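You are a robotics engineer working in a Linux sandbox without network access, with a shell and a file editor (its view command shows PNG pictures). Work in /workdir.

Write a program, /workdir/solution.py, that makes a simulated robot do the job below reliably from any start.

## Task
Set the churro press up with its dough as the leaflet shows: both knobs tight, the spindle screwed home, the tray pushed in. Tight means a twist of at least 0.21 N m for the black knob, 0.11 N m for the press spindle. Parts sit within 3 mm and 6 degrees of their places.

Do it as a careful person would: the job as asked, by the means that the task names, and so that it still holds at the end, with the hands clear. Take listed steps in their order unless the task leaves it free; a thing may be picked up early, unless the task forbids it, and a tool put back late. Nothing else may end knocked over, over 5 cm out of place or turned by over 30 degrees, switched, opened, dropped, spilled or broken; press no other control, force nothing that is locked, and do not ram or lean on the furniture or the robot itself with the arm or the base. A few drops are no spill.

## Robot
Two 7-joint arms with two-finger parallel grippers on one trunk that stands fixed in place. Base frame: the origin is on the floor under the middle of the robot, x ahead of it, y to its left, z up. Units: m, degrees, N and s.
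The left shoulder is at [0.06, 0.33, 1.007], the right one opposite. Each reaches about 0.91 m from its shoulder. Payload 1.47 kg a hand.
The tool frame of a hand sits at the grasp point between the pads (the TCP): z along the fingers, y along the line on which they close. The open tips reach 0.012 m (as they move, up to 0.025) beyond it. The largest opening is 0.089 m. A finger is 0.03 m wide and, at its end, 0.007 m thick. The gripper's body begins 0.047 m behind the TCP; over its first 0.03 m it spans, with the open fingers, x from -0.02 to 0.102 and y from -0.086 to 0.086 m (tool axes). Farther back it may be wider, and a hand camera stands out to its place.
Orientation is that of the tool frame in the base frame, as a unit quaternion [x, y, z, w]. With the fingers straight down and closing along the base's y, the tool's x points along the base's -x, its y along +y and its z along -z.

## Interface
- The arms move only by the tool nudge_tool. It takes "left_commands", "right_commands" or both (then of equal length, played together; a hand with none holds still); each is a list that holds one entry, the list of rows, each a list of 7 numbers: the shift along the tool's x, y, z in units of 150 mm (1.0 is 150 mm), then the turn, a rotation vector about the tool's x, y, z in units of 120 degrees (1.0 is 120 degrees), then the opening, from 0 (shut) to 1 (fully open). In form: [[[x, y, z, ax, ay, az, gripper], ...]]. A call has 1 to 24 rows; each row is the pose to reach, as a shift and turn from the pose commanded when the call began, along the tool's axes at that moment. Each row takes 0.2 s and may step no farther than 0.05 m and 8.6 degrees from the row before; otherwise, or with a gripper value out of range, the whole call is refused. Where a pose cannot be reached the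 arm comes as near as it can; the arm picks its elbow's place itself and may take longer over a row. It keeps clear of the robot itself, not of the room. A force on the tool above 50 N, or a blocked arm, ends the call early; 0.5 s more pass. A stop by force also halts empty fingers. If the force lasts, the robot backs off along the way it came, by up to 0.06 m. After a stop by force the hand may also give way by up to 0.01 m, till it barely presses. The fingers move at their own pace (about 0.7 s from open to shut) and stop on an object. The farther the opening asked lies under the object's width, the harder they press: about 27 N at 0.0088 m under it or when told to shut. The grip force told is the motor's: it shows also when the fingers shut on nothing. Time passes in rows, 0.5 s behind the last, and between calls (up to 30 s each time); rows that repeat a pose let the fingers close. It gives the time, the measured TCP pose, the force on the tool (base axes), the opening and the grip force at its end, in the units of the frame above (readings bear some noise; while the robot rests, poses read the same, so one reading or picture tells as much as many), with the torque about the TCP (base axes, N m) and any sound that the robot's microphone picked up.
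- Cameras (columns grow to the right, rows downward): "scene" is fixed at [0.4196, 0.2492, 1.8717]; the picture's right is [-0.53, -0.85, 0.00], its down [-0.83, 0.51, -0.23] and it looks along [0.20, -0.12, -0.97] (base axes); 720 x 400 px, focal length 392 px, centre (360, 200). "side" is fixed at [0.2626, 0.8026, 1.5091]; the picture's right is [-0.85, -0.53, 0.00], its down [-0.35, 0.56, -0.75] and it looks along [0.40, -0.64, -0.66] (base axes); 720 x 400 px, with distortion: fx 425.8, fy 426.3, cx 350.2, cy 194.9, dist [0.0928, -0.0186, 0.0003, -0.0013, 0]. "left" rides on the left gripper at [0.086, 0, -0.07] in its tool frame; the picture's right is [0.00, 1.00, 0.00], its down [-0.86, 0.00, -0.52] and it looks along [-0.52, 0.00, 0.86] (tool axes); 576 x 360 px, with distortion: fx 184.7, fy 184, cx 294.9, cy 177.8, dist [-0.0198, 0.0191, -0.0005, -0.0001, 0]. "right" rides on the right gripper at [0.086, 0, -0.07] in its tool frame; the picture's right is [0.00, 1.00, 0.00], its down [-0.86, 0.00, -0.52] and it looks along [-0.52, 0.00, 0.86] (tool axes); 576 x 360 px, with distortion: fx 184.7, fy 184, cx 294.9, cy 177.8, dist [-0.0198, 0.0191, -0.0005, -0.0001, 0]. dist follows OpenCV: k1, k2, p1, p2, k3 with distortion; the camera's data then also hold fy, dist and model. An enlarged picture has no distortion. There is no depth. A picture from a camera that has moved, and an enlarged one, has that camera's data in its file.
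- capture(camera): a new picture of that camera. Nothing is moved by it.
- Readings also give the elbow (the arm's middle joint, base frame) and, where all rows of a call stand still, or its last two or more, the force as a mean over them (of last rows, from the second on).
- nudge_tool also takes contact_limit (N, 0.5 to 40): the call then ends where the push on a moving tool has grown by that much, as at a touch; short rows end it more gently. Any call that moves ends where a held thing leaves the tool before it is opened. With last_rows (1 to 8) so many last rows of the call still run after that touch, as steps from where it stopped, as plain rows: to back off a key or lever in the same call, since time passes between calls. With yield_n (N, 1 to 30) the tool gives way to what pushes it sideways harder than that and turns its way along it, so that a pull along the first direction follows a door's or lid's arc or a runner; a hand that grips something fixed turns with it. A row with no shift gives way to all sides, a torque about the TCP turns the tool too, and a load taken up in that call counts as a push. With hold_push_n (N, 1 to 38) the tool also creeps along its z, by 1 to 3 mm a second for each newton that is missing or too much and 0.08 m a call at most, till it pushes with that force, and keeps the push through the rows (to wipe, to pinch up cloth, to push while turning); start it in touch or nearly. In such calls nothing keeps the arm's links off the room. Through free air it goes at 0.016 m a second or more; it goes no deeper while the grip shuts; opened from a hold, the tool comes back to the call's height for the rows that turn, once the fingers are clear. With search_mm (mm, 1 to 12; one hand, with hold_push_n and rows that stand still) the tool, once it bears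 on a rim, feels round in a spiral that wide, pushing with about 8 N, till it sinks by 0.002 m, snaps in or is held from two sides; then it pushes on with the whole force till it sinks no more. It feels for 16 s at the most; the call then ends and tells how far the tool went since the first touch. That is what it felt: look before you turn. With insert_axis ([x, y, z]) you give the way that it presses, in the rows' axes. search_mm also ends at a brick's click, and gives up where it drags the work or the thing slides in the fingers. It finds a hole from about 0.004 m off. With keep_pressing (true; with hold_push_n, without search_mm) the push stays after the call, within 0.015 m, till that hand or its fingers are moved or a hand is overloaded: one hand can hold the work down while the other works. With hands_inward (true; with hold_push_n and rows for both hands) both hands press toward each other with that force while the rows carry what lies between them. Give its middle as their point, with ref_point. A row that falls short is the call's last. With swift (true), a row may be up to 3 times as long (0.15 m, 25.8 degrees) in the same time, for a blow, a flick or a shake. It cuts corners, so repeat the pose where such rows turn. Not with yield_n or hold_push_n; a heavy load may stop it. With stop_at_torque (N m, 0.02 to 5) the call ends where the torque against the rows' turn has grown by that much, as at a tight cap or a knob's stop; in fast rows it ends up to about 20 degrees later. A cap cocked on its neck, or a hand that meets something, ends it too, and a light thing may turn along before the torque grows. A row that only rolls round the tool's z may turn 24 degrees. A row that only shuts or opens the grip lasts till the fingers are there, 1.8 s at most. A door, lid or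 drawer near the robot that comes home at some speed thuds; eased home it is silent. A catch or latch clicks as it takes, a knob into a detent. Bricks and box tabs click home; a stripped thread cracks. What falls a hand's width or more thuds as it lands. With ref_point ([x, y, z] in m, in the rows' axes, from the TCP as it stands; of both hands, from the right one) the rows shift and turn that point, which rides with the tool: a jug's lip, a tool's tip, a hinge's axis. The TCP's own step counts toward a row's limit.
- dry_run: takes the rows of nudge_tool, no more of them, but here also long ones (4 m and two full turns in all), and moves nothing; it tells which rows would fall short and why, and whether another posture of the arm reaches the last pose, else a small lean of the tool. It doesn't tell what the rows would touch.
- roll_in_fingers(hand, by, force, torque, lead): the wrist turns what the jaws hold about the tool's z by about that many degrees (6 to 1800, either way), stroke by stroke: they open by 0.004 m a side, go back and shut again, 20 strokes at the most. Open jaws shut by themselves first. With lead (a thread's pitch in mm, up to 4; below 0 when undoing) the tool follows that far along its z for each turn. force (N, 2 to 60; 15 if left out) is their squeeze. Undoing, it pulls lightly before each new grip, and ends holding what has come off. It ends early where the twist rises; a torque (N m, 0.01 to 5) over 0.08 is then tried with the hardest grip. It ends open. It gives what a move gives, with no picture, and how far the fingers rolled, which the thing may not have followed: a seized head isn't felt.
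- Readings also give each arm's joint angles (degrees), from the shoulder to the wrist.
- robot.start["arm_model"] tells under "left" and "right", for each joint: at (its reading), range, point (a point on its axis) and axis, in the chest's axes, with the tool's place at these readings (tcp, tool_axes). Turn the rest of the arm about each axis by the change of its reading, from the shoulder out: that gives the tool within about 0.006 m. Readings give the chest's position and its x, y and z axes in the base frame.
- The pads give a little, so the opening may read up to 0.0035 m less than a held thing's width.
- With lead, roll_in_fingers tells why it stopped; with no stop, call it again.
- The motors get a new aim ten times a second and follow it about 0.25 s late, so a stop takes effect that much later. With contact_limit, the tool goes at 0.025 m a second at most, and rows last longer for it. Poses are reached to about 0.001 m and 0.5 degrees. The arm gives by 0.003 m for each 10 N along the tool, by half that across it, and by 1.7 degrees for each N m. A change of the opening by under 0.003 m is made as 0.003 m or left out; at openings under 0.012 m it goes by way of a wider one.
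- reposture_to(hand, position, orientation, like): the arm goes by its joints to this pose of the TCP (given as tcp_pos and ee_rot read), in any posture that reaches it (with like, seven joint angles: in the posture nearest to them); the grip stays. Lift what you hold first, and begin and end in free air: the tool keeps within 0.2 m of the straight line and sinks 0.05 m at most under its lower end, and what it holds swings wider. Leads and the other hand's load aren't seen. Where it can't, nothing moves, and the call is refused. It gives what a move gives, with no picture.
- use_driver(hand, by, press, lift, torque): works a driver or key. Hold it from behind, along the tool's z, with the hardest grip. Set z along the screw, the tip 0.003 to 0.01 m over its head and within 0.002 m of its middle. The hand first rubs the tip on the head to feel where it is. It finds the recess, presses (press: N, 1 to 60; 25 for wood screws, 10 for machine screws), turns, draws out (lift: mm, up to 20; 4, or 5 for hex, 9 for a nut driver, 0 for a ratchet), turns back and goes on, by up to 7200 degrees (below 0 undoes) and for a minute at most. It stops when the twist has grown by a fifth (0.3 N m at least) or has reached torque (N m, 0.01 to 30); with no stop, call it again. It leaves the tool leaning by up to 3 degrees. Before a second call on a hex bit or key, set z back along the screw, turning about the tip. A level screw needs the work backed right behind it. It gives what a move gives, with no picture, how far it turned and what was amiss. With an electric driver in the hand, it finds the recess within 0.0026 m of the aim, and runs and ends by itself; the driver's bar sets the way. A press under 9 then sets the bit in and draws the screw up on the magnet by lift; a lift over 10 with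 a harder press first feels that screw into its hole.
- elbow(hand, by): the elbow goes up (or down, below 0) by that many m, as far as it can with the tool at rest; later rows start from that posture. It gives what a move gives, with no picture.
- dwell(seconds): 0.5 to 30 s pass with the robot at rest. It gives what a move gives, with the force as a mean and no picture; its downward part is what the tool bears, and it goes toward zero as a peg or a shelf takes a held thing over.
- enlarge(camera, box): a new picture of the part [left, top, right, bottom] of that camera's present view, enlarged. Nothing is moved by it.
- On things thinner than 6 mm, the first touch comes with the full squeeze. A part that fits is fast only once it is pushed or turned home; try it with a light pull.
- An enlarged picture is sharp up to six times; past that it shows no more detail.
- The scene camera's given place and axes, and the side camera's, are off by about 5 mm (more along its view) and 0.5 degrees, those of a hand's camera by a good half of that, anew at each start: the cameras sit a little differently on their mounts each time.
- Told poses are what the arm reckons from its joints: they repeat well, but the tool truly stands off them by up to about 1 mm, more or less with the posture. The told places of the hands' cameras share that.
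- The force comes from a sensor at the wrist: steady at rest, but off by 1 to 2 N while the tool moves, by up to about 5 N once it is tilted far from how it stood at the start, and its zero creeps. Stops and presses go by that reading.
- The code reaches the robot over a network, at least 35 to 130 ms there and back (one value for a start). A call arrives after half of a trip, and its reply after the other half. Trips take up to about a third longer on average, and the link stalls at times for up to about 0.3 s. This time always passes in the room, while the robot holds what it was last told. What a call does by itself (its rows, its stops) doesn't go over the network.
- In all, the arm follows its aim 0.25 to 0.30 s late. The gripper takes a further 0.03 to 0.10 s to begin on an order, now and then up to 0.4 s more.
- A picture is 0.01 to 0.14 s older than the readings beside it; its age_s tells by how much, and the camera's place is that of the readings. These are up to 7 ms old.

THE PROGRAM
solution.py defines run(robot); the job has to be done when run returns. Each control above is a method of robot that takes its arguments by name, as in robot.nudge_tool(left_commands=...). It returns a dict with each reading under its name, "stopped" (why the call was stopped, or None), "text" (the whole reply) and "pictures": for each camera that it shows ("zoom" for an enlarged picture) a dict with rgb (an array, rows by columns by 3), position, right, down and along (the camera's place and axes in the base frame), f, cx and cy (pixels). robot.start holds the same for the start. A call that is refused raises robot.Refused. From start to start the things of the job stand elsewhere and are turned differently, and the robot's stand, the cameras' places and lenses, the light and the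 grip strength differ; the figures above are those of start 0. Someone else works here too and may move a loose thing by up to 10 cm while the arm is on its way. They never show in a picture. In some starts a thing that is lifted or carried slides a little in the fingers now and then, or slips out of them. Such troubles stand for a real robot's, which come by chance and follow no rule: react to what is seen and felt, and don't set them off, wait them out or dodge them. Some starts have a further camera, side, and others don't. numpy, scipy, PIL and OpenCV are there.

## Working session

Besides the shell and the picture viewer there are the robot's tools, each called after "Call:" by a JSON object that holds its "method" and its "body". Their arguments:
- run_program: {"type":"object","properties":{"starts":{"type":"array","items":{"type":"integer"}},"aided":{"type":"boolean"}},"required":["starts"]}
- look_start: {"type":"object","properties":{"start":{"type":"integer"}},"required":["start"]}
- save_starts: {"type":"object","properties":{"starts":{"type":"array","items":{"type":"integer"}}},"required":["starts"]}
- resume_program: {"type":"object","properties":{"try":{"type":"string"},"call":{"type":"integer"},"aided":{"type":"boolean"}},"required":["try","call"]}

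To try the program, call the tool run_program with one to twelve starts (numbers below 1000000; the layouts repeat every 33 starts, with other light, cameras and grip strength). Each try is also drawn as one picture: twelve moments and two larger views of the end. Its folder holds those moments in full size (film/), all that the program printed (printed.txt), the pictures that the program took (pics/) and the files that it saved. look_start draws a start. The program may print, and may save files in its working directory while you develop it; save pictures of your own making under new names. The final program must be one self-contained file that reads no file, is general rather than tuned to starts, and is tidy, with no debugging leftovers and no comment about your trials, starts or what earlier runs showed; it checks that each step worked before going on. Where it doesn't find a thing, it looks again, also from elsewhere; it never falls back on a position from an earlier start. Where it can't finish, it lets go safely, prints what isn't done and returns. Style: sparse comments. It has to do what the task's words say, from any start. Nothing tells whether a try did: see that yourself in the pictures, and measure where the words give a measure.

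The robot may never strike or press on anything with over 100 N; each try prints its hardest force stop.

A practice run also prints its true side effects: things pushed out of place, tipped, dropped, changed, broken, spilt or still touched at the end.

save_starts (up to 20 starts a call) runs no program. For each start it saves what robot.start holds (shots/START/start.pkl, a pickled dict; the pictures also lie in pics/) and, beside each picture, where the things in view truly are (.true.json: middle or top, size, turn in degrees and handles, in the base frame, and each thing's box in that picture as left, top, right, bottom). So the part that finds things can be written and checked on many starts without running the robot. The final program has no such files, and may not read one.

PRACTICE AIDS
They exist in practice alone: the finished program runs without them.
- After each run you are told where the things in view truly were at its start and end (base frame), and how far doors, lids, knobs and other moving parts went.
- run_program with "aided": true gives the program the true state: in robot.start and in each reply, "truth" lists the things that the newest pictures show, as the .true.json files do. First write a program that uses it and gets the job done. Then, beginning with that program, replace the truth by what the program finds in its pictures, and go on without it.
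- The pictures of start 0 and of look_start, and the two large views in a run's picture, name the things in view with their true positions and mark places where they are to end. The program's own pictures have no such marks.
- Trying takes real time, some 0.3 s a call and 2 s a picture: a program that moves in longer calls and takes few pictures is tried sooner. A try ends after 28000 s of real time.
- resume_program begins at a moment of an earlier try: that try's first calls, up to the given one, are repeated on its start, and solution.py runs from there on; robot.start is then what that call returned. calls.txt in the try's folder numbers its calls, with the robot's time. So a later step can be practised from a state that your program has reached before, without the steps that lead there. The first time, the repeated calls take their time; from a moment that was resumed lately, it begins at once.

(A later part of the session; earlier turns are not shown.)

Call:
{"method": "run_program", "body": {"starts": [0,2,4,6,9,11,12,14,16,19,21,22], "aided": true}}

```text
start 0: the program ran to its end; ended at 40 s after 37 calls; force stops 0; side effects: none; picture: runs/008_start0/film.png
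truly, at the start (base frame, m): press stand middle [0.705, 0.122, 0.84], turned -89.0 degrees; star die middle [0.681, 0.407, 0.771], turned -95.0 degrees; barrel seal middle [0.686, 0.546, 0.742], turned -106.0 degrees; press barrel middle [0.558, 0.255, 0.79], turned -105.0 degrees; chilled dough middle [0.648, -0.345, 0.773], turned -51.0 degrees; press piston middle [0.549, 0.428, 0.755], turned -65.0 degrees; press yoke middle [0.819, -0.208, 0.753], turned -113.0 degrees; catch tray middle [0.659, -0.055, 0.75], turned -79.0 degrees; black knob middle [0.576, -0.218, 0.751], turned -83.0 degrees; black knob middle [0.644, -0.191, 0.751], turned -83.0 degrees; press spindle middle [0.673, 0.307, 0.796], turned -95.0 degrees; dough dish middle [0.648, -0.345, 0.743], turned -51.0 degrees
truly, at the end (base frame, m): press stand middle [0.705, 0.122, 0.84], turned -89.0 degrees; star die middle [0.681, 0.407, 0.771], turned -95.0 degrees; barrel seal middle [0.686, 0.546, 0.742], turned -106.0 degrees; press barrel middle [0.558, 0.255, 0.79], turned -105.0 degrees; chilled dough middle [0.648, -0.345, 0.773], turned -51.0 degrees; press piston middle [0.549, 0.428, 0.755], turned -65.0 degrees; press yoke middle [0.819, -0.208, 0.753], turned -113.0 degrees; catch tray middle [0.659, -0.055, 0.75], turned -79.0 degrees; black knob middle [0.576, -0.218, 0.751], turned -83.0 degrees; black knob middle [0.644, -0.191, 0.751], turned -83.0 degrees; press spindle middle [0.673, 0.307, 0.796], turned -95.0 degrees; dough dish middle [0.648, -0.345, 0.743], turned -51.0 degrees; parts block middle [0.677, 0.357, 0.755], turned -95.0 degrees
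[ -1. -18.  -3. 129.   2.  38.  -5.]
clock: 3.8
left_tcp_pos: [0.5599, 0.3606, 1.0798]
left_ee_rot: [0.964, -0.001, 0.267, -0.001]
left_contact_force: [0.6, 0.4, 0.0]
left_moment: [-0.07, 0.05, -0.02]
left_finger_gap: 0.0887
left_grip_force: 0.1
left_joint angles: [0.1, -17.7, -3.8, 128.6, 1.2, 38.1, -4.7]
left_elbow: [0.021, 0.3339, 1.3018]
right_tcp_pos: [0.439, -0.146, 1.0221]
right_ee_rot: [0.0, 1.0, 0.0, 0.0]
right_contact_force: [-0.2, -0.3, 0.1]
right_moment: [0.04, -0.03, 0.01]
right_finger_gap: 0.0887
right_grip_force: 0.0
right_joint angles: [83.3, -18.3, -50.7, 119.1, -14.7, 73.3, -141.5]
right_elbow: [0.093, -0.395, 1 [ 1.000e-01 -1.770e+01 -3.800e+00  1.286e+02  1.200e+00  3.810e+01
 -4.700e+00]
[  4. -14.  12. 125.  -9.  40.  22.]
 [  4.9 -14.1  11.2 124.5  -8.5  39.9  21.5]
left 0 [0.695 0.135 0.966] 0.159 [ 10.4  19.    6.8 105.5  -0.7  24.8  -3.2]
left 1 [0.706 0.194 1.01 ] 0.087 [-10.   26.   20.6  83.6  13.3  56.5 -58.4]
left 2 [0.669 0.119 0.95 ] 0.187 [ 47.6  20.2 -25.4 108.8 -51.2  29.   86.6]
left 3 [0.587 0.166 0.901] 0.345 [ 71.5  39.2 -68.2 144.1 -31.3 -55.   47.4]
right 0 [0.681 0.086 0.96 ] 0.125 [27.1 32.3  7.1 95.3 -8.2  7.4  4.1]
right 1 [0.668 0.102 0.979] 0.111 [ 72.1  39.5 -42.9  91.1 -16.3  17.2  55. ]
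right 2 [0.726 0.052 0.95 ] 0.065 [ -8.6  54.3  51.1  74.8  -8.   33.2 -48. ]
right 3 [0.602 0.038 0.902] 0.243 [  4.7  38.3  37.3 125.1  13.8 -45.  -29.9]

start 2: the program ran to its end; ended at 38 s after 37 calls; force stops 0; side effects: none; picture: runs/008_start2/film.png
truly, at the start (base frame, m): press stand middle [0.656, 0.078, 0.84], turned -84.0 degrees; star die middle [0.834, 0.429, 0.771], turned -104.0 degrees; barrel seal middle [0.689, 0.536, 0.742], turned -58.0 degrees; press barrel middle [0.62, 0.275, 0.79], turned -69.0 degrees; chilled dough middle [0.607, -0.294, 0.773], turned -99.0 degrees; press piston middle [0.7, 0.412, 0.755], turned -92.0 degrees; press yoke middle [0.74, -0.238, 0.753], turned -81.0 degrees; catch tray middle [0.619, -0.089, 0.75], turned -93.0 degrees; black knob middle [0.576, -0.195, 0.751], turned -62.0 degrees; black knob middle [0.659, -0.176, 0.751], turned -98.0 degrees; press spindle middle [0.809, 0.332, 0.796], turned -104.0 degrees
truly, at the end (base frame, m): press stand middle [0.656, 0.078, 0.84], turned -84.0 degrees; star die middle [0.834, 0.429, 0.771], turned -104.0 degrees; barrel seal middle [0.689, 0.536, 0.742], turned -58.0 degrees; press barrel middle [0.62, 0.275, 0.79], turned -69.0 degrees; chilled dough middle [0.607, -0.294, 0.773], turned -99.0 degrees; press piston middle [0.7, 0.412, 0.755], turned -92.0 degrees; press yoke middle [0.74, -0.238, 0.753], turned -81.0 degrees; catch tray middle [0.619, -0.089, 0.75], turned -93.0 degrees; black knob middle [0.576, -0.195, 0.751], turned -62.0 degrees; black knob middle [0.659, -0.176, 0.751], turned -98.0 degrees; press spindle middle [0.809, 0.332, 0.796], turned -104.0 degrees; dough dish middle [0.607, -0.294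, 0.743], turned -99.0 degrees
[ -1. -18.  -3. 129.   2.  38.  -5.]
clock: 3.5
left_tcp_pos: [0.5598, 0.3602, 1.08]
left_ee_rot: [0.964, -0.001, 0.268, -0.001]
left_contact_force: [-0.1, 0.2, -0.2]
left_moment: [-0.02, -0.03, -0.01]
left_finger_gap: 0.0889
left_grip_force: 0.1
left_joint angles: [-0.8, -17.7, -3.0, 128.5, 1.7, 38.2, -5.0]
left_elbow: [0.021, 0.3319, 1.3019]
right_tcp_pos: [0.4588, -0.6575, 1.081]
right_ee_rot: [0.0, 1.0, 0.0, 0.0]
right_contact_force: [-0.1, 0.0, 0.3]
right_moment: [0.01, -0.01, 0.0]
right_finger_gap: 0.0889
right_grip_force: 0.1
right_joint angles: [-16.9, 8.3, -24.8, 89.0, 3.5, 83.5, 138.1]
right_elbow: [0.1389, -0.3767, 1.2 [ -0.8 -17.7  -3.  128.5   1.7  38.2  -5. ]
[  4. -14.  12. 125.  -9.  40.  22.]
 [  4.3 -14.1  12.  124.5  -9.   39.9  22. ]
left 0 [0.645 0.093 0.966] 0.191 [ 11.3  13.4  11.  113.5  -8.   22.4   7.9]
left 1 [0.657 0.152 1.01 ] 0.128 [ -9.3  17.1  23.3  96.5  15.3  51.3 -56.1]
left 2 [0.62  0.077 0.95 ] 0.205 [ 34.8  15.3  -2.5 111.8 -60.8  39.4  97.2]
left 3 [0.537 0.125 0.901] 0.376 [  27.5    1.6   -4.   137.7 -171.3   19.6  173.5]
right 0 [0.632 0.044 0.96 ] 0.188 [ 25.2  21.3   7.6 112.6  -7.8   1.3   3.8]
right 1 [0.619 0.06  0.979] 0.174 [ 87.9  32.6 -57.2 108.9 -16.8  10.8  56. ]
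right 2 [0.677 0.01  0.95 ] 0.125 [-25.7  49.8  62.8  95.4 -15.4  26.3 -44.1]
right 3 [ 0.553 -0.004  0.902] 0.306 [ -5.   33.1  44.1 139.3  10.7 -51.4 -27.5]

start 4: the program ran to its end; ended at 41 s after 37 calls; force stops 0; side effects: none; picture: runs/008_start4/film.png
truly, at the start (base frame, m): press stand middle [0.686, 0.117, 0.84], turned -117.0 degrees; star die middle [0.759, 0.487, 0.771], turned -102.0 degrees; barrel seal middle [0.546, 0.417, 0.742], turned -93.0 degrees; press barrel middle [0.622, 0.287, 0.79], turned -77.0 degrees; chilled dough middle [0.677, -0.293, 0.773], turned -114.0 degrees; press piston middle [0.646, 0.412, 0.755], turned -71.0 degrees; press yoke middle [0.794, -0.205, 0.753], turned -75.0 degrees; catch tray middle [0.64, -0.083, 0.75], turned -98.0 degrees; black knob middle [0.583, -0.199, 0.751], turned -72.0 degrees; black knob middle [0.695, -0.179, 0.751], turned -97.0 degrees; press spindle middle [0.737, 0.39, 0.796], turned -102.0 degrees; dough dish middle [0.677, -0.293, 0.743], turned -114.0 degrees
truly, at the end (base frame, m): press stand middle [0.686, 0.117, 0.84], turned -117.0 degrees; star die middle [0.759, 0.487, 0.771], turned -102.0 degrees; barrel seal middle [0.546, 0.417, 0.742], turned -93.0 degrees; press barrel middle [0.622, 0.287, 0.79], turned -77.0 degrees; chilled dough middle [0.677, -0.293, 0.773], turned -114.0 degrees; press piston middle [0.646, 0.412, 0.755], turned -71.0 degrees; press yoke middle [0.794, -0.205, 0.753], turned -75.0 degrees; catch tray middle [0.64, -0.083, 0.75], turned -98.0 degrees; black knob middle [0.583, -0.199, 0.751], turned -72.0 degrees; black knob middle [0.695, -0.179, 0.751], turned -97.0 degrees; press spindle middle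 [0.737, 0.39, 0.796], turned -102.0 degrees; dough dish middle [0.677, -0.293, 0.743], turned -114.0 degrees; parts block middle [0.748, 0.439, 0.755], turned -102.0 degrees
[ -1. -18.  -3. 128.   2.  38.  -5.]
clock: 3.5
left_tcp_pos: [0.5601, 0.3598, 1.0795]
left_ee_rot: [0.963, 0.001, 0.269, 0.001]
left_contact_force: [0.1, 0.3, 0.1]
left_moment: [-0.02, 0.02, -0.02]
left_finger_gap: 0.0888
left_grip_force: 0.1
left_joint angles: [-1.1, -17.8, -2.7, 128.8, 2.0, 37.9, -5.0]
left_elbow: [0.0209, 0.332, 1.302]
right_tcp_pos: [0.4491, -0.1142, 1.0065]
right_ee_rot: [0.0, 1.0, 0.0, 0.0]
right_contact_force: [-0.2, 0.0, 0.2]
right_moment: [-0.01, -0.02, 0.0]
right_finger_gap: 0.0888
right_grip_force: 0.0
right_joint angles: [33.0, -6.1, -3.8, 117.1, -0.4, 69.0, -150.6]
right_elbow: [0.0789, -0.3218, 1.3 [ -1.1 -17.8  -2.7 128.8   2.   37.9  -5. ]
[  4. -14.  12. 125.  -9.  40.  22.]
 [  5.6 -14.   10.6 124.5  -8.9  39.8  21.9]
left 0 [0.673 0.119 0.966] 0.174 [ 10.3  16.5   9.2 109.   -4.6  24.    1.9]
left 1 [0.684 0.178 1.01 ] 0.106 [-10.6  22.   22.5  89.7  13.7  54.1 -56.9]
left 2 [0.648 0.102 0.95 ] 0.197 [ 41.1  17.2 -14.3 110.6 -57.6  33.9  92.5]
left 3 [0.565 0.15  0.901] 0.36 [ 78.2  39.  -70.6 147.8 -28.4 -55.   47.1]
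right 0 [0.659 0.069 0.96 ] 0.152 [ 26.3  27.4   7.4 103.2  -7.6   4.7   3.6]
right 1 [0.647 0.086 0.979] 0.138 [ 77.8  36.2 -47.6  98.4 -17.2  15.   55.8]
right 2 [0.704 0.035 0.95 ] 0.091 [-15.5  51.1  55.4  84.7 -10.   29.2 -47. ]
right 3 [0.58  0.021 0.902] 0.27 [ 1.000e-01  3.610e+01  4.100e+01  1.316e+02  1.260e+01 -4.770e+01
 -2.950e+01]

start 6: the program ran to its end; ended at 43 s after 38 calls; force stops 0; side effects: none; picture: runs/008_start6/film.png
truly, at the start (base frame, m): press stand middle [0.7, 0.09, 0.84], turned -103.0 degrees; star die middle [0.728, 0.486, 0.771], turned -110.0 degrees; barrel seal middle [0.561, 0.457, 0.742], turned -119.0 degrees; press barrel middle [0.668, 0.267, 0.79], turned -103.0 degrees; chilled dough middle [0.595, -0.319, 0.773], turned -107.0 degrees; press piston middle [0.566, 0.314, 0.755], turned -98.0 degrees; press yoke middle [0.738, -0.253, 0.753], turned -113.0 degrees; catch tray middle [0.756, -0.105, 0.75], turned -83.0 degrees; black knob middle [0.571, -0.103, 0.751], turned -79.0 degrees; black knob middle [0.579, -0.177, 0.751], turned -85.0 degrees; press spindle middle [0.693, 0.392, 0.796], turned -110.0 degrees; parts block middle [0.71, 0.439, 0.755], turned -110.0 degrees
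truly, at the end (base frame, m): press stand middle [0.7, 0.09, 0.84], turned -103.0 degrees; star die middle [0.728, 0.486, 0.771], turned -110.0 degrees; barrel seal middle [0.561, 0.457, 0.742], turned -119.0 degrees; press barrel middle [0.668, 0.267, 0.79], turned -103.0 degrees; chilled dough middle [0.595, -0.319, 0.773], turned -107.0 degrees; press piston middle [0.566, 0.314, 0.755], turned -98.0 degrees; press yoke middle [0.738, -0.253, 0.753], turned -113.0 degrees; catch tray middle [0.756, -0.105, 0.75], turned -83.0 degrees; black knob middle [0.571, -0.103, 0.751], turned -79.0 degrees; black knob middle [0.579, -0.177, 0.751], turned -85.0 degrees; press spindle middle [0.693, 0.392, 0.796], turned -110.0 degrees; dough dish middle [0.595, -0.319, 0.743], turned -107.0 degrees; parts block middle [0.71, 0.439, 0.755], turned -110.0 degrees
[ -1. -18.  -3. 128.   2.  38.  -5.]
clock: 3.9
left_tcp_pos: [0.5599, 0.3602, 1.0801]
left_ee_rot: [0.963, 0.0, 0.268, 0.0]
left_contact_force: [-0.7, 0.0, -0.2]
left_moment: [0.01, -0.1, 0.01]
left_finger_gap: 0.0889
left_grip_force: 0.2
left_joint angles: [-0.6, -17.7, -3.1, 128.6, 1.6, 38.1, -4.8]
left_elbow: [0.021, 0.3321, 1.3021]
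right_tcp_pos: [0.3763, -0.1087, 1.0997]
right_ee_rot: [0.0, 1.0, 0.0, 0.0]
right_contact_force: [0.0, 0.0, 0.1]
right_moment: [0.0, 0.0, 0.0]
right_finger_gap: 0.0889
right_grip_force: 0.0
right_joint angles: [51.2, -18.1, -13.3, 113.0, -4.1, 84.7, -141.1]
right_elbow: [0.0432, -0.371, 1.3009]
ch [ -0.6 -17.7  -3.1 128.6   1.6  38.1  -4.8]
[  4. -14.  12. 125.  -9.  40.  22.]
 [  4.9 -14.2  11.3 124.8  -8.9  39.5  21.9]
left 0 [0.689 0.097 0.966] 0.153 [ 12.4  20.5   8.7 103.5  -6.8  25.3   4.8]
left 1 [0.7   0.156 1.01 ] 0.089 [ -9.5  26.3  24.8  84.3   9.5  54.7 -53. ]
left 2 [0.664 0.081 0.95 ] 0.172 [ 46.2  21.9 -19.3 104.9 -51.2  33.7  88.7]
left 3 [0.581 0.128 0.901] 0.338 [  18.1    8.2    3.   129.1 -176.    17.1  176.4]
right 0 [0.675 0.048 0.96 ] 0.149 [ 21.4  28.   10.6 102.5  -6.7   5.    0.2]
right 1 [0.663 0.064 0.979] 0.14 [ 74.8  35.5 -46.9  99.3 -16.1  12.9  52.9]
right 2 [0.72  0.014 0.95 ] 0.083 [-17.4  53.4  56.6  81.8 -10.6  32.  -49.4]
right 3 [ 0.597 -0.     0.902] 0.268 [ -6.2  37.4  44.1 131.3  10.4 -46.1 -31.1]

start 9: the program ran to its end; ended at 38 s after 37 calls; force stops 0; side effects: none; picture: runs/008_start9/film.png
truly, at the start (base frame, m): press stand middle [0.712, 0.12, 0.84], turned -72.0 degrees; star die middle [0.734, 0.462, 0.771], turned -99.0 degrees; barrel seal middle [0.618, 0.476, 0.742], turned -105.0 degrees; press barrel middle [0.559, 0.198, 0.79], turned -82.0 degrees; chilled dough middle [0.66, -0.327, 0.773], turned -83.0 degrees; press piston middle [0.563, 0.299, 0.755], turned -75.0 degrees; press yoke middle [0.794, -0.215, 0.753], turned -120.0 degrees; catch tray middle [0.716, -0.068, 0.75], turned -88.0 degrees; black knob middle [0.55, -0.121, 0.751], turned -77.0 degrees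; black knob middle [0.699, -0.21, 0.751], turned -94.0 degrees; press spindle middle [0.718, 0.364, 0.796], turned -99.0 degrees
truly, at the end (base frame, m): press stand middle [0.712, 0.12, 0.84], turned -72.0 degrees; star die middle [0.734, 0.462, 0.771], turned -99.0 degrees; barrel seal middle [0.618, 0.476, 0.742], turned -105.0 degrees; press barrel middle [0.559, 0.198, 0.79], turned -82.0 degrees; chilled dough middle [0.66, -0.327, 0.773], turned -83.0 degrees; press piston middle [0.563, 0.299, 0.755], turned -75.0 degrees; press yoke middle [0.794, -0.215, 0.753], turned -120.0 degrees; catch tray middle [0.716, -0.068, 0.75], turned -88.0 degrees; black knob middle [0.55, -0.121, 0.751], turned -77.0 degrees; black knob middle [0.699, -0.21, 0.751], turned -94.0 degrees; press spindle middle [0.718, 0.364, 0.796], turned -99.0 degrees; dough dish middle [0.66, -0.327, 0.743], turned -83.0 degrees; parts block middle [0.726, 0.413, 0.755], turned -99.0 degrees
[ -1. -18.  -3. 129.   2.  38.  -5.]
clock: 3.7
left_tcp_pos: [0.5598, 0.3596, 1.0801]
left_ee_rot: [0.964, 0.0, 0.267, 0.0]
left_contact_force: [0.4, 0.8, 0.0]
left_moment: [-0.11, 0.05, -0.06]
left_finger_gap: 0.0888
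left_grip_force: 0.1
left_joint angles: [0.3, -17.8, -3.9, 128.5, 1.2, 38.2, -4.5]
left_elbow: [0.0212, 0.334, 1.3019]
right_tcp_pos: [0.3757, -0.5762, 1.1027]
right_ee_rot: [0.0, 1.0, 0.0, 0.0]
right_contact_force: [0.0, 0.0, 0.1]
right_moment: [-0.01, 0.0, 0.01]
right_finger_gap: 0.0888
right_grip_force: 0.1
right_joint angles: [-48.8, -14.9, 9.2, 110.0, 2.4, 84.8, 139.9]
right_elbow: [0.0499, -0.305, 1.303]
ches [  0.3 -17.8  -3.9 128.5   1.2  38.2  -4.5]
[  4. -14.  12. 125.  -9.  40.  22.]
 [  2.1 -14.4  13.9 124.8  -7.7  39.5  21. ]
left 0 [0.7   0.141 0.966] 0.155 [  9.6  19.9   7.  104.2   1.   25.3  -5.5]
left 1 [0.712 0.2   1.01 ] 0.082 [-11.5  27.5  22.5  81.6  11.1  57.4 -57.1]
left 2 [0.675 0.124 0.95 ] 0.185 [ 46.6  20.8 -25.3 108.3 -51.   28.3  86. ]
left 3 [0.592 0.172 0.901] 0.341 [ 66.3  35.2 -63.1 143.3 -30.9 -53.4  42.7]
right 0 [0.687 0.091 0.96 ] 0.117 [27.4 33.6  7.  93.1 -7.7  8.6  3.5]
right 1 [0.674 0.108 0.979] 0.103 [ 70.6  41.1 -41.7  87.9 -15.3  19.   54.5]
right 2 [0.732 0.057 0.95 ] 0.058 [ -6.9  55.6  50.4  71.8  -8.1  34.1 -48.9]
right 3 [0.608 0.043 0.902] 0.236 [  6.4  38.1  35.8 123.6  14.1 -43.4 -29.2]

start 11: the program ran to its end; ended at 40 s after 37 calls; force stops 0; side effects: none; picture: runs/008_start11/film.png
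truly, at the start (base frame, m): press stand middle [0.666, 0.117, 0.84], turned -124.0 degrees; star die middle [0.77, 0.464, 0.771], turned -122.0 degrees; barrel seal middle [0.616, 0.482, 0.742], turned -99.0 degrees; press barrel middle [0.612, 0.317, 0.79], turned -63.0 degrees; chilled dough middle [0.601, -0.337, 0.773], turned -116.0 degrees; press piston middle [0.624, 0.408, 0.755], turned -89.0 degrees; press yoke middle [0.81, -0.161, 0.753], turned -64.0 degrees; catch tray middle [0.616, -0.094, 0.75], turned -96.0 degrees; black knob middle [0.557, -0.184, 0.751], turned -74.0 degrees; black knob middle [0.642, -0.192, 0.751], turned -114.0 degrees; press spindle middle [0.717, 0.379, 0.796], turned -122.0 degrees; parts block middle [0.743, 0.421, 0.755], turned -122.0 degrees
truly, at the end (base frame, m): press stand middle [0.666, 0.117, 0.84], turned -124.0 degrees; star die middle [0.77, 0.464, 0.771], turned -122.0 degrees; barrel seal middle [0.616, 0.482, 0.742], turned -99.0 degrees; press barrel middle [0.612, 0.317, 0.79], turned -63.0 degrees; chilled dough middle [0.601, -0.337, 0.773], turned -116.0 degrees; press piston middle [0.624, 0.408, 0.755], turned -89.0 degrees; press yoke middle [0.81, -0.161, 0.753], turned -64.0 degrees; catch tray middle [0.616, -0.094, 0.75], turned -96.0 degrees; black knob middle [0.557, -0.184, 0.751], turned -74.0 degrees; black knob middle [0.642, -0.192, 0.751], turned -114.0 degrees; press spindle middle [0.717, 0.379, 0.796], turned -122.0 degrees; dough dish middle [0.601, -0.337, 0.743], turned -116.0 degrees; parts block middle [0.743, 0.421, 0.755], turned -122.0 degrees
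[ -1. -18.  -3. 129.   2.  38.  -5.]
clock: 4.0
left_tcp_pos: [0.5602, 0.3603, 1.08]
left_ee_rot: [0.963, 0.003, 0.268, 0.002]
left_contact_force: [-0.5, -0.5, 0.7]
left_moment: [0.05, -0.02, 0.02]
left_finger_gap: 0.0889
left_grip_force: 0.0
left_joint angles: [-0.8, -17.7, -3.1, 128.5, 1.9, 38.1, -4.8]
left_elbow: [0.0209, 0.332, 1.302]
right_tcp_pos: [0.3817, -0.0871, 1.0808]
right_ee_rot: [0.0, 1.0, 0.0, 0.001]
right_contact_force: [-0.1, 0.2, 0.2]
right_moment: [-0.03, -0.02, 0.0]
right_finger_gap: 0.0889
right_grip_force: 0.1
right_joint angles: [46.0, -14.9, -7.7, 113.6, -2.0, 81.0, -141.1]
right_elbow: [0.0479, -0.353, 1. [ -0.8 -17.7  -3.1 128.5   1.9  38.1  -4.8]
[  4. -14.  12. 125.  -9.  40.  22.]
 [  6.3 -14.   10.  124.4  -9.5  40.   22.3]
left 0 [0.651 0.116 0.966] 0.193 [ 10.4  13.2   9.9 113.8  -4.   22.4   2.5]
left 1 [0.663 0.175 1.01 ] 0.125 [ -9.   17.1  20.3  95.8  16.4  52.5 -58.6]
left 2 [0.626 0.099 0.95 ] 0.213 [ 34.3  13.8  -5.1 113.9 -60.9  36.3  95.7]
left 3 [0.543 0.147 0.901] 0.379 [ 84.7  40.1 -75.  151.9 -27.5 -56.   48.6]
right 0 [0.637 0.067 0.96 ] 0.171 [ 29.1  23.9   4.7 108.7  -9.2   2.3   7. ]
right 1 [0.625 0.083 0.979] 0.155 [ 83.9  34.1 -52.4 103.7 -18.6  13.4  58.2]
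right 2 [0.683 0.032 0.95 ] 0.112 [-19.8  49.5  58.8  91.2 -12.1  26.7 -44.8]
right 3 [0.559 0.019 0.902] 0.289 [  0.5  34.1  41.5 135.6  13.6 -50.2 -28. ]

start 12: the program ran to its end; ended at 39 s after 37 calls; force stops 0; side effects: none; picture: runs/008_start12/film.png
truly, at the start (base frame, m): press stand middle [0.741, 0.089, 0.84], turned -82.0 degrees; star die middle [0.681, 0.397, 0.771], turned -94.0 degrees; barrel seal middle [0.669, 0.525, 0.742], turned -122.0 degrees; press barrel middle [0.565, 0.286, 0.79], turned -99.0 degrees; chilled dough middle [0.612, -0.333, 0.773], turned -106.0 degrees; press piston middle [0.544, 0.423, 0.755], turned -86.0 degrees; press yoke middle [0.768, -0.263, 0.753], turned -56.0 degrees; catch tray middle [0.717, -0.086, 0.75], turned -90.0 degrees; black knob middle [0.621, -0.238, 0.751], turned -123.0 degrees; black knob middle [0.553, -0.106, 0.751], turned -72.0 degrees; press spindle middle [0.674, 0.298, 0.796], turned -94.0 degrees; dough dish middle [0.612, -0.333, 0.743], turned -106.0 degrees; parts block middle [0.677, 0.347, 0.755], turned -94.0 degrees
truly, at the end (base frame, m): press stand middle [0.741, 0.089, 0.84], turned -82.0 degrees; star die middle [0.681, 0.397, 0.771], turned -94.0 degrees; barrel seal middle [0.669, 0.525, 0.742], turned -122.0 degrees; press barrel middle [0.565, 0.286, 0.79], turned -99.0 degrees; chilled dough middle [0.612, -0.333, 0.773], turned -106.0 degrees; press piston middle [0.544, 0.423, 0.755], turned -86.0 degrees; press yoke middle [0.768, -0.263, 0.753], turned -56.0 degrees; catch tray middle [0.717, -0.086, 0.75], turned -90.0 degrees; black knob middle [0.621, -0.238, 0.751], turned -123.0 degrees; black knob middle [0.553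, -0.106, 0.751], turned -72.0 degrees; press spindle middle [0.674, 0.298, 0.796], turned -94.0 degrees; dough dish middle [0.612, -0.333, 0.743], turned -106.0 degrees; parts block middle [0.677, 0.347, 0.755], turned -94.0 degrees
[ -1. -18.  -3. 128.   2.  38.  -5.]
clock: 3.7
left_tcp_pos: [0.5603, 0.3601, 1.0797]
left_ee_rot: [0.963, 0.001, 0.268, 0.0]
left_contact_force: [1.1, 1.2, -0.1]
left_moment: [-0.15, 0.1, -0.09]
left_finger_gap: 0.0889
left_grip_force: 0.1
left_joint angles: [0.1, -17.7, -3.8, 128.6, 1.2, 38.0, -4.5]
left_elbow: [0.0209, 0.3338, 1.3022]
right_tcp_pos: [0.4256, -0.1793, 1.0065]
right_ee_rot: [-0.001, 1.0, 0.002, 0.0]
right_contact_force: [0.2, -0.2, 0.2]
right_moment: [0.04, 0.01, 0.0]
right_finger_gap: 0.0889
right_grip_force: 0.0
right_joint angles: [81.9, -26.6, -50.7, 125.7, -21.1, 73.0, -139.3]
right_elbow: [0.086, -0.4361, [ 1.000e-01 -1.770e+01 -3.800e+00  1.286e+02  1.200e+00  3.800e+01
 -4.500e+00]
[  4. -14.  12. 125.  -9.  40.  22.]
 [  4.6 -14.2  11.7 124.5  -9.   40.   22.2]
left 0 [0.73  0.105 0.966] 0.118 [12.6 27.2  6.9 93.4 -4.1 28.7  0.7]
left 1 [0.742 0.164 1.01 ] 0.051 [ -7.2  36.3  23.5  68.8   6.   60.7 -52. ]
left 2 [0.705 0.089 0.95 ] 0.142 [ 51.7  29.5 -30.5  98.5 -37.7  28.9  77.7]
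left 3 [0.622 0.136 0.901] 0.302 [ 76.7  68.6 -83.3 130.7 -37.5 -64.3  82.3]
right 0 [0.716 0.056 0.96 ] 0.11 [20.5 35.6 11.5 90.7 -6.4  9.5 -2.5]
right 1 [0.704 0.072 0.979] 0.103 [ 64.9  40.3 -39.4  88.7 -13.6  15.5  49.5]
right 2 [0.762 0.022 0.95 ] 0.042 [ -7.2  58.7  49.5  64.1  -6.8  39.7 -52.6]
right 3 [0.638 0.008 0.902] 0.229 [ -6.   42.4  43.9 122.5  10.4 -41.7 -35.4]

start 14: the program ran to its end; ended at 39 s after 37 calls; force stops 0; side effects: none; picture: runs/008_start14/film.png
truly, at the start (base frame, m): press stand middle [0.732, 0.11, 0.84], turned -104.0 degrees; star die middle [0.759, 0.454, 0.771], turned -114.0 degrees; barrel seal middle [0.606, 0.5, 0.742], turned -89.0 degrees; press barrel middle [0.572, 0.193, 0.79], turned -64.0 degrees; chilled dough middle [0.627, -0.283, 0.773], turned -62.0 degrees; press piston middle [0.587, 0.343, 0.755], turned -97.0 degrees; press yoke middle [0.776, -0.271, 0.753], turned -111.0 degrees; catch tray middle [0.605, -0.095, 0.75], turned -97.0 degrees; black knob middle [0.582, -0.183, 0.751], turned -77.0 degrees; black knob middle [0.644, -0.183, 0.751], turned -83.0 degrees; press spindle middle [0.718, 0.363, 0.796], turned -114.0 degrees
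truly, at the end (base frame, m): press stand middle [0.732, 0.11, 0.84], turned -104.0 degrees; star die middle [0.759, 0.454, 0.771], turned -114.0 degrees; barrel seal middle [0.606, 0.5, 0.742], turned -89.0 degrees; press barrel middle [0.572, 0.193, 0.79], turned -64.0 degrees; chilled dough middle [0.627, -0.283, 0.773], turned -62.0 degrees; press piston middle [0.587, 0.343, 0.755], turned -97.0 degrees; press yoke middle [0.776, -0.271, 0.753], turned -111.0 degrees; catch tray middle [0.605, -0.095, 0.75], turned -97.0 degrees; black knob middle [0.582, -0.183, 0.751], turned -77.0 degrees; black knob middle [0.644, -0.183, 0.751], turned -83.0 degrees; press spindle middle [0.718, 0.363, 0.796], turned -114.0 degrees; dough dish middle [0.627, -0.283, 0.743], turned -62.0 degrees; parts block middle [0.739, 0.409, 0.755], turned -114.0 degrees
[ -1. -18.  -3. 129.   2.  38.  -5.]
clock: 3.8
left_tcp_pos: [0.5601, 0.3603, 1.0795]
left_ee_rot: [0.964, 0.0, 0.266, -0.002]
left_contact_force: [0.0, 0.2, -0.6]
left_moment: [0.0, -0.04, -0.01]
left_finger_gap: 0.0887
left_grip_force: 0.1
left_joint angles: [1.4, -17.6, -4.9, 128.3, 0.4, 38.4, -3.9]
left_elbow: [0.0221, 0.3351, 1.302]
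right_tcp_pos: [0.367, -0.1363, 1.0883]
right_ee_rot: [0.001, 1.0, 0.0, 0.0]
right_contact_force: [0.0, 0.1, 0.0]
right_moment: [-0.01, 0.01, 0.0]
right_finger_gap: 0.0887
right_grip_force: 0.1
right_joint angles: [59.5, -24.2, -21.3, 118.7, -8.6, 84.1, -139.2]
right_elbow: [0.0381, -0.405, 1.29 [  1.4 -17.6  -4.9 128.3   0.4  38.4  -3.9]
[  4. -14.  12. 125.  -9.  40.  22.]
 [  5.6 -14.1  10.7 124.5  -8.9  39.9  21.8]
left 0 [0.721 0.117 0.966] 0.13 [12.6 24.7  5.7 96.8 -2.1 27.7 -1.2]
left 1 [0.732 0.176 1.01 ] 0.061 [ -7.7  33.1  21.6  73.3   8.9  59.7 -54.5]
left 2 [0.696 0.1   0.95 ] 0.155 [ 51.5  27.1 -30.3 101.8 -41.9  28.2  80.9]
left 3 [0.613 0.148 0.901] 0.315 [ 66.9  38.  -62.2 138.1 -30.8 -50.   46.7]
right 0 [0.707 0.067 0.96 ] 0.112 [22.6 34.9 10.1 91.4 -6.7  9.3 -0.5]
right 1 [0.695 0.084 0.979] 0.103 [ 66.7  40.5 -40.2  88.3 -14.7  16.9  51.6]
right 2 [0.752 0.033 0.95 ] 0.047 [ -7.4  57.7  50.2  66.9  -7.4  37.8 -51.5]
right 3 [0.628 0.019 0.902] 0.231 [ -1.4  40.7  40.6 122.6  11.5 -42.1 -32.9]

start 16: the program ran to its end; ended at 38 s after 37 calls; force stops 0; side effects: none; picture: runs/008_start16/film.png
truly, at the start (base frame, m): press stand middle [0.677, 0.07, 0.84], turned -90.0 degrees; star die middle [0.693, 0.437, 0.771], turned -58.0 degrees; barrel seal middle [0.585, 0.477, 0.742], turned -90.0 degrees; press barrel middle [0.695, 0.234, 0.79], turned -78.0 degrees; chilled dough middle [0.644, -0.271, 0.773], turned -86.0 degrees; press piston middle [0.583, 0.401, 0.755], turned -119.0 degrees; press yoke middle [0.8, -0.168, 0.753], turned -102.0 degrees; catch tray middle [0.614, -0.107, 0.75], turned -89.0 degrees; black knob middle [0.547, -0.208, 0.751], turned -98.0 degrees; black knob middle [0.681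, -0.189, 0.751], turned -111.0 degrees; press spindle middle [0.745, 0.352, 0.796], turned -58.0 degrees; parts block middle [0.719, 0.395, 0.755], turned -58.0 degrees
truly, at the end (base frame, m): press stand middle [0.677, 0.07, 0.84], turned -90.0 degrees; star die middle [0.693, 0.437, 0.771], turned -58.0 degrees; barrel seal middle [0.585, 0.477, 0.742], turned -90.0 degrees; press barrel middle [0.695, 0.234, 0.79], turned -78.0 degrees; chilled dough middle [0.644, -0.271, 0.773], turned -86.0 degrees; press piston middle [0.583, 0.401, 0.755], turned -119.0 degrees; press yoke middle [0.8, -0.168, 0.753], turned -102.0 degrees; catch tray middle [0.614, -0.107, 0.75], turned -89.0 degrees; black knob middle [0.547, -0.208, 0.751], turned -98.0 degrees; black knob middle [0.681, -0.189, 0.751], turned -111.0 degrees; press spindle middle [0.745, 0.352, 0.796], turned -58.0 degrees; parts block middle [0.719, 0.395, 0.755], turned -58.0 degrees; dough dish middle [0.644, -0.271, 0.743], turned -86.0 degrees
[ -1. -18.  -3. 129.   2.  38.  -5.]
clock: 3.8
left_tcp_pos: [0.5605, 0.3595, 1.0794]
left_ee_rot: [0.964, 0.0, 0.267, -0.001]
left_contact_force: [1.0, 0.2, -0.6]
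left_moment: [-0.03, 0.07, 0.04]
left_finger_gap: 0.0888
left_grip_force: 0.1
left_joint angles: [0.1, -17.6, -3.7, 128.5, 1.2, 38.2, -4.4]
left_elbow: [0.0209, 0.3338, 1.3018]
right_tcp_pos: [0.3633, -0.1479, 1.0926]
right_ee_rot: [0.001, 1.0, 0.0, 0.0]
right_contact_force: [0.0, 0.0, 0.0]
right_moment: [0.0, 0.0, 0.0]
right_finger_gap: 0.0888
right_grip_force: 0.1
right_joint angles: [58.4, -26.0, -20.9, 119.4, -9.1, 85.2, -139.7]
right_elbow: [0.0322, -0.4121, 1.29 [ 1.000e-01 -1.760e+01 -3.700e+00  1.285e+02  1.200e+00  3.820e+01
 -4.400e+00]
[  4. -14.  12. 125.  -9.  40.  22.]
 [  4.8 -14.1  11.4 124.4  -8.9  40.   22. ]
left 0 [0.667 0.083 0.966] 0.168 [ 13.5  17.5   9.2 107.6  -8.8  24.2   8.6]
left 1 [0.678 0.142 1.01 ] 0.107 [ -8.5  22.4  24.4  89.5  11.4  53.4 -52.4]
left 2 [0.641 0.066 0.95 ] 0.182 [ 43.3  19.5 -12.6 106.9 -55.8  37.2  93.6]
left 3 [0.559 0.114 0.901] 0.353 [  33.8    5.9  -10.2  132.5 -171.8   18.1  175.2]
right 0 [0.653 0.034 0.96 ] 0.176 [ 20.1  23.6  11.5 109.5  -5.8   2.4  -0.5]
right 1 [0.64  0.05  0.979] 0.166 [ 82.   32.7 -53.4 106.6 -16.3  10.4  53.5]
right 2 [ 0.698 -0.001  0.95 ] 0.109 [-24.1  51.3  60.9  90.6 -13.   28.6 -47.7]
right 3 [ 0.574 -0.014  0.902] 0.294 [ -9.8  34.8  46.3 137.1   8.9 -48.2 -29.9]

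start 19: the program ran to its end; ended at 42 s after 37 calls; force stops 0; side effects: none; picture: runs/008_start19/film.png
truly, at the start (base frame, m): press stand middle [0.709, 0.08, 0.84], turned -91.0 degrees; star die middle [0.716, 0.399, 0.771], turned -79.0 degrees; barrel seal middle [0.68, 0.532, 0.742], turned -112.0 degrees; press barrel middle [0.593, 0.287, 0.79], turned -97.0 degrees; chilled dough middle [0.668, -0.306, 0.773], turned -94.0 degrees; press piston middle [0.582, 0.401, 0.755], turned -85.0 degrees; press yoke middle [0.823, -0.202, 0.753], turned -89.0 degrees; catch tray middle [0.636, -0.103, 0.75], turned -86.0 degrees; black knob middle [0.563, -0.202, 0.751], turned -90.0 degrees; black knob middle [0.74, -0.201, 0.751], turned -66.0 degrees; press spindle middle [0.735, 0.301, 0.796], turned -79.0 degrees
truly, at the end (base frame, m): press stand middle [0.709, 0.08, 0.84], turned -91.0 degrees; star die middle [0.716, 0.399, 0.771], turned -79.0 degrees; barrel seal middle [0.68, 0.532, 0.742], turned -112.0 degrees; press barrel middle [0.593, 0.287, 0.79], turned -97.0 degrees; chilled dough middle [0.668, -0.306, 0.773], turned -94.0 degrees; press piston middle [0.582, 0.401, 0.755], turned -85.0 degrees; press yoke middle [0.823, -0.202, 0.753], turned -89.0 degrees; catch tray middle [0.636, -0.103, 0.75], turned -86.0 degrees; black knob middle [0.563, -0.202, 0.751], turned -90.0 degrees; black knob middle [0.74, -0.201, 0.751], turned -66.0 degrees; press spindle middle [0.735, 0.301, 0.796], turned -79.0 degrees; dough dish middle [0.668, -0.306, 0.743], turned -94.0 degrees; parts block middle [0.725, 0.35, 0.755], turned -79.0 degrees
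[ -1. -18.  -3. 129.   2.  38.  -5.]
clock: 3.8
left_tcp_pos: [0.5602, 0.3597, 1.0796]
left_ee_rot: [0.963, -0.002, 0.268, 0.001]
left_contact_force: [0.2, 0.1, 0.4]
left_moment: [-0.01, 0.07, -0.01]
left_finger_gap: 0.0887
left_grip_force: 0.0
left_joint angles: [0.3, -17.7, -4.0, 128.6, 1.5, 38.0, -5.0]
left_elbow: [0.021, 0.334, 1.302]
right_tcp_pos: [0.3623, -0.1508, 1.092]
right_ee_rot: [0.0, 1.0, -0.002, 0.0]
right_contact_force: [0.2, -0.1, 0.1]
right_moment: [0.01, 0.03, 0.0]
right_finger_gap: 0.0887
right_grip_force: 0.0
right_joint angles: [58.3, -26.5, -21.0, 119.8, -9.3, 85.3, -139.9]
right_elbow: [0.03, -0.4141, 1.29 [  0.3 -17.7  -4.  128.6   1.5  38.   -5. ]
[  4. -14.  12. 125.  -9.  40.  22.]
 [  5.1 -14.1  11.1 124.6  -8.7  39.7  21.7]
left 0 [0.699 0.092 0.966] 0.143 [ 13.8  22.5   7.6 100.4  -7.   26.4   5.5]
left 1 [0.71  0.151 1.01 ] 0.08 [ -8.8  29.2  24.9  80.1   8.5  56.4 -52.5]
left 2 [0.673 0.076 0.95 ] 0.162 [ 49.1  24.6 -22.9 102.3 -47.7  33.3  86.4]
left 3 [0.591 0.124 0.901] 0.328 [  16.6   10.     4.5  126.9 -175.6   16.8  175.9]
right 0 [0.685 0.043 0.96 ] 0.144 [ 18.9  29.3  12.7 100.7  -6.7   6.   -1.2]
right 1 [0.672 0.059 0.979] 0.136 [ 72.6  35.8 -45.6  98.5 -16.2  12.2  52.2]
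right 2 [0.73  0.009 0.95 ] 0.076 [-16.4  53.9  55.5  79.3  -9.9  33.5 -49.9]
right 3 [ 0.606 -0.005  0.902] 0.263 [ -8.   38.8  44.6 130.    8.4 -45.4 -32. ]

start 21: the program ran to its end; ended at 37 s after 37 calls; force stops 0; side effects: none; picture: runs/008_start21/film.png
truly, at the start (base frame, m): press stand middle [0.649, 0.11, 0.84], turned -69.0 degrees; star die middle [0.74, 0.488, 0.771], turned -105.0 degrees; barrel seal middle [0.562, 0.464, 0.742], turned -80.0 degrees; press barrel middle [0.61, 0.268, 0.79], turned -85.0 degrees; chilled dough middle [0.598, -0.329, 0.773], turned -118.0 degrees; press piston middle [0.621, 0.395, 0.755], turned -87.0 degrees; press yoke middle [0.835, -0.233, 0.753], turned -75.0 degrees; catch tray middle [0.626, -0.085, 0.75], turned -107.0 degrees; black knob middle [0.537, -0.186, 0.751], turned -76.0 degrees; black knob middle [0.721, -0.232, 0.751], turned -75.0 degrees; press spindle middle [0.715, 0.391, 0.796], turned -105.0 degrees
truly, at the end (base frame, m): press stand middle [0.649, 0.11, 0.84], turned -69.0 degrees; star die middle [0.74, 0.488, 0.771], turned -105.0 degrees; barrel seal middle [0.562, 0.464, 0.742], turned -80.0 degrees; press barrel middle [0.61, 0.268, 0.79], turned -85.0 degrees; chilled dough middle [0.598, -0.329, 0.773], turned -118.0 degrees; press piston middle [0.621, 0.395, 0.755], turned -87.0 degrees; press yoke middle [0.835, -0.233, 0.753], turned -75.0 degrees; catch tray middle [0.626, -0.085, 0.75], turned -107.0 degrees; black knob middle [0.537, -0.186, 0.751], turned -76.0 degrees; black knob middle [0.721, -0.232, 0.751], turned -75.0 degrees; press spindle middle [0.715, 0.391, 0.796], turned -105.0 degrees; dough dish middle [0.598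, -0.329, 0.743], turned -118.0 degrees; parts block middle [0.727, 0.439, 0.755], turned -105.0 degrees
[ -1. -18.  -3. 129.   2.  38.  -5.]
clock: 3.5
left_tcp_pos: [0.5602, 0.3602, 1.0796]
left_ee_rot: [0.964, -0.002, 0.266, 0.001]
left_contact_force: [-0.4, 0.0, -0.7]
left_moment: [0.02, -0.08, 0.03]
left_finger_gap: 0.089
left_grip_force: 0.0
left_joint angles: [0.5, -17.6, -4.2, 128.4, 1.4, 38.4, -4.9]
left_elbow: [0.021, 0.334, 1.3018]
right_tcp_pos: [0.4624, -0.6534, 1.0664]
right_ee_rot: [0.0, 1.0, 0.0, 0.0]
right_contact_force: [0.3, 0.0, 0.1]
right_moment: [0.0, 0.03, 0.0]
right_finger_gap: 0.089
right_grip_force: 0.1
right_joint angles: [-28.0, 7.6, -11.8, 91.7, 1.5, 80.9, 140.1]
right_elbow: [0.1341, -0.3811, 1.2911]
ch [  0.5 -17.6  -4.2 128.4   1.4  38.4  -4.9]
[  4. -14.  12. 125.  -9.  40.  22.]
 [  4.1 -14.1  12.2 124.4  -8.7  40.   21.9]
left 0 [0.637 0.132 0.966] 0.211 [ 10.9   9.5   8.  118.4  -1.1  21.2  -0.8]
left 1 [0.648 0.191 1.01 ] 0.14 [ -5.6  13.4  14.4  99.7  20.1  52.9 -62.2]
left 2 [0.612 0.115 0.95 ] 0.233 [ 28.9  10.3  -0.5 118.6 -64.5  35.4  98.1]
left 3 [0.529 0.163 0.901] 0.398 [ 85.2  39.4 -76.8 155.4 -28.1 -58.6  47.4]
right 0 [0.623 0.082 0.96 ] 0.173 [ 34.4  23.5   0.9 108.7 -10.2   3.   10.2]
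right 1 [0.611 0.099 0.979] 0.153 [ 86.8  34.5 -53.4 103.5 -19.   14.9  60.6]
right 2 [0.668 0.048 0.95 ] 0.119 [-19.1  48.7  59.2  93.4 -13.9  24.6 -42.2]
right 3 [0.545 0.035 0.902] 0.291 [  8.5  32.1  36.2 135.6  16.  -51.  -24.8]

start 22: the program ran to its end; ended at 39 s after 37 calls; force stops 0; side effects: none; picture: runs/008_start22/film.png
truly, at the start (base frame, m): press stand middle [0.634, 0.106, 0.84], turned -68.0 degrees; star die middle [0.747, 0.449, 0.771], turned -111.0 degrees; barrel seal middle [0.609, 0.562, 0.742], turned -81.0 degrees; press barrel middle [0.562, 0.318, 0.79], turned -115.0 degrees; chilled dough middle [0.661, -0.317, 0.773], turned -67.0 degrees; press piston middle [0.59, 0.436, 0.755], turned -109.0 degrees; press yoke middle [0.805, -0.274, 0.753], turned -109.0 degrees; catch tray middle [0.73, -0.11, 0.75], turned -87.0 degrees; black knob middle [0.582, -0.135, 0.751], turned -80.0 degrees; black knob middle [0.603, -0.06, 0.751], turned -58.0 degrees; press spindle middle [0.71, 0.356, 0.796], turned -111.0 degrees; parts block middle [0.729, 0.403, 0.755], turned -111.0 degrees
truly, at the end (base frame, m): press stand middle [0.634, 0.106, 0.84], turned -68.0 degrees; star die middle [0.747, 0.449, 0.771], turned -111.0 degrees; barrel seal middle [0.609, 0.562, 0.742], turned -81.0 degrees; press barrel middle [0.562, 0.318, 0.79], turned -115.0 degrees; chilled dough middle [0.661, -0.317, 0.773], turned -67.0 degrees; press piston middle [0.59, 0.436, 0.755], turned -109.0 degrees; press yoke middle [0.805, -0.274, 0.753], turned -109.0 degrees; catch tray middle [0.73, -0.11, 0.75], turned -87.0 degrees; black knob middle [0.582, -0.135, 0.751], turned -80.0 degrees; black knob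 middle [0.603, -0.06, 0.751], turned -58.0 degrees; press spindle middle [0.71, 0.356, 0.796], turned -111.0 degrees; dough dish middle [0.661, -0.317, 0.743], turned -67.0 degrees; parts block middle [0.729, 0.403, 0.755], turned -111.0 degrees
[ -1. -18.  -3. 129.   2.  38.  -5.]
clock: 3.6
left_tcp_pos: [0.5604, 0.3602, 1.0804]
left_ee_rot: [0.964, 0.0, 0.266, 0.001]
left_contact_force: [0.4, -0.1, 0.2]
left_moment: [0.01, 0.07, 0.02]
left_finger_gap: 0.0888
left_grip_force: 0.1
left_joint angles: [0.2, -17.6, -3.9, 128.3, 1.5, 38.3, -4.9]
left_elbow: [0.0208, 0.334, 1.302]
right_tcp_pos: [0.3758, -0.5759, 1.0868]
right_ee_rot: [0.0, 1.0, 0.0, 0.0]
right_contact_force: [0.1, -0.1, -0.2]
right_moment: [0.01, 0.02, 0.0]
right_finger_gap: 0.0888
right_grip_force: 0.1
right_joint angles: [-48.7, -15.3, 9.2, 112.9, 2.4, 82.2, 139.9]
right_elbow: [0.0482, -0.304, 1.303]
che [  0.2 -17.6  -3.9 128.3   1.5  38.3  -4.9]
[  4. -14.  12. 125.  -9.  40.  22.]
 [  2.6 -14.2  13.6 124.3  -8.2  40.1  21.6]
left 0 [0.622 0.128 0.966] 0.223 [ 11.1   7.4   8.7 121.2  -2.6  20.6   1.7]
left 1 [0.633 0.187 1.01 ] 0.154 [ -4.2  10.9  12.9 102.9  21.9  52.7 -63.1]
left 2 [0.597 0.111 0.95 ] 0.243 [ 23.    8.8   7.3 120.5 -65.7  37.6 100. ]
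left 3 [0.514 0.159 0.901] 0.411 [  31.7   -4.5  -11.   144.5 -175.3   20.   175.2]
right 0 [0.608 0.079 0.96 ] 0.187 [ 36.9  21.   -1.2 112.5 -10.8   1.3  11.6]
right 1 [0.596 0.095 0.979] 0.166 [ 90.6  33.  -56.1 106.5 -20.4  14.9  62.3]
right 2 [0.653 0.045 0.95 ] 0.135 [-21.8  47.1  60.9  97.9 -15.   22.9 -40.7]
right 3 [0.529 0.031 0.902] 0.305 [  8.   31.1  37.7 138.4  17.1 -53.  -24.7]
```

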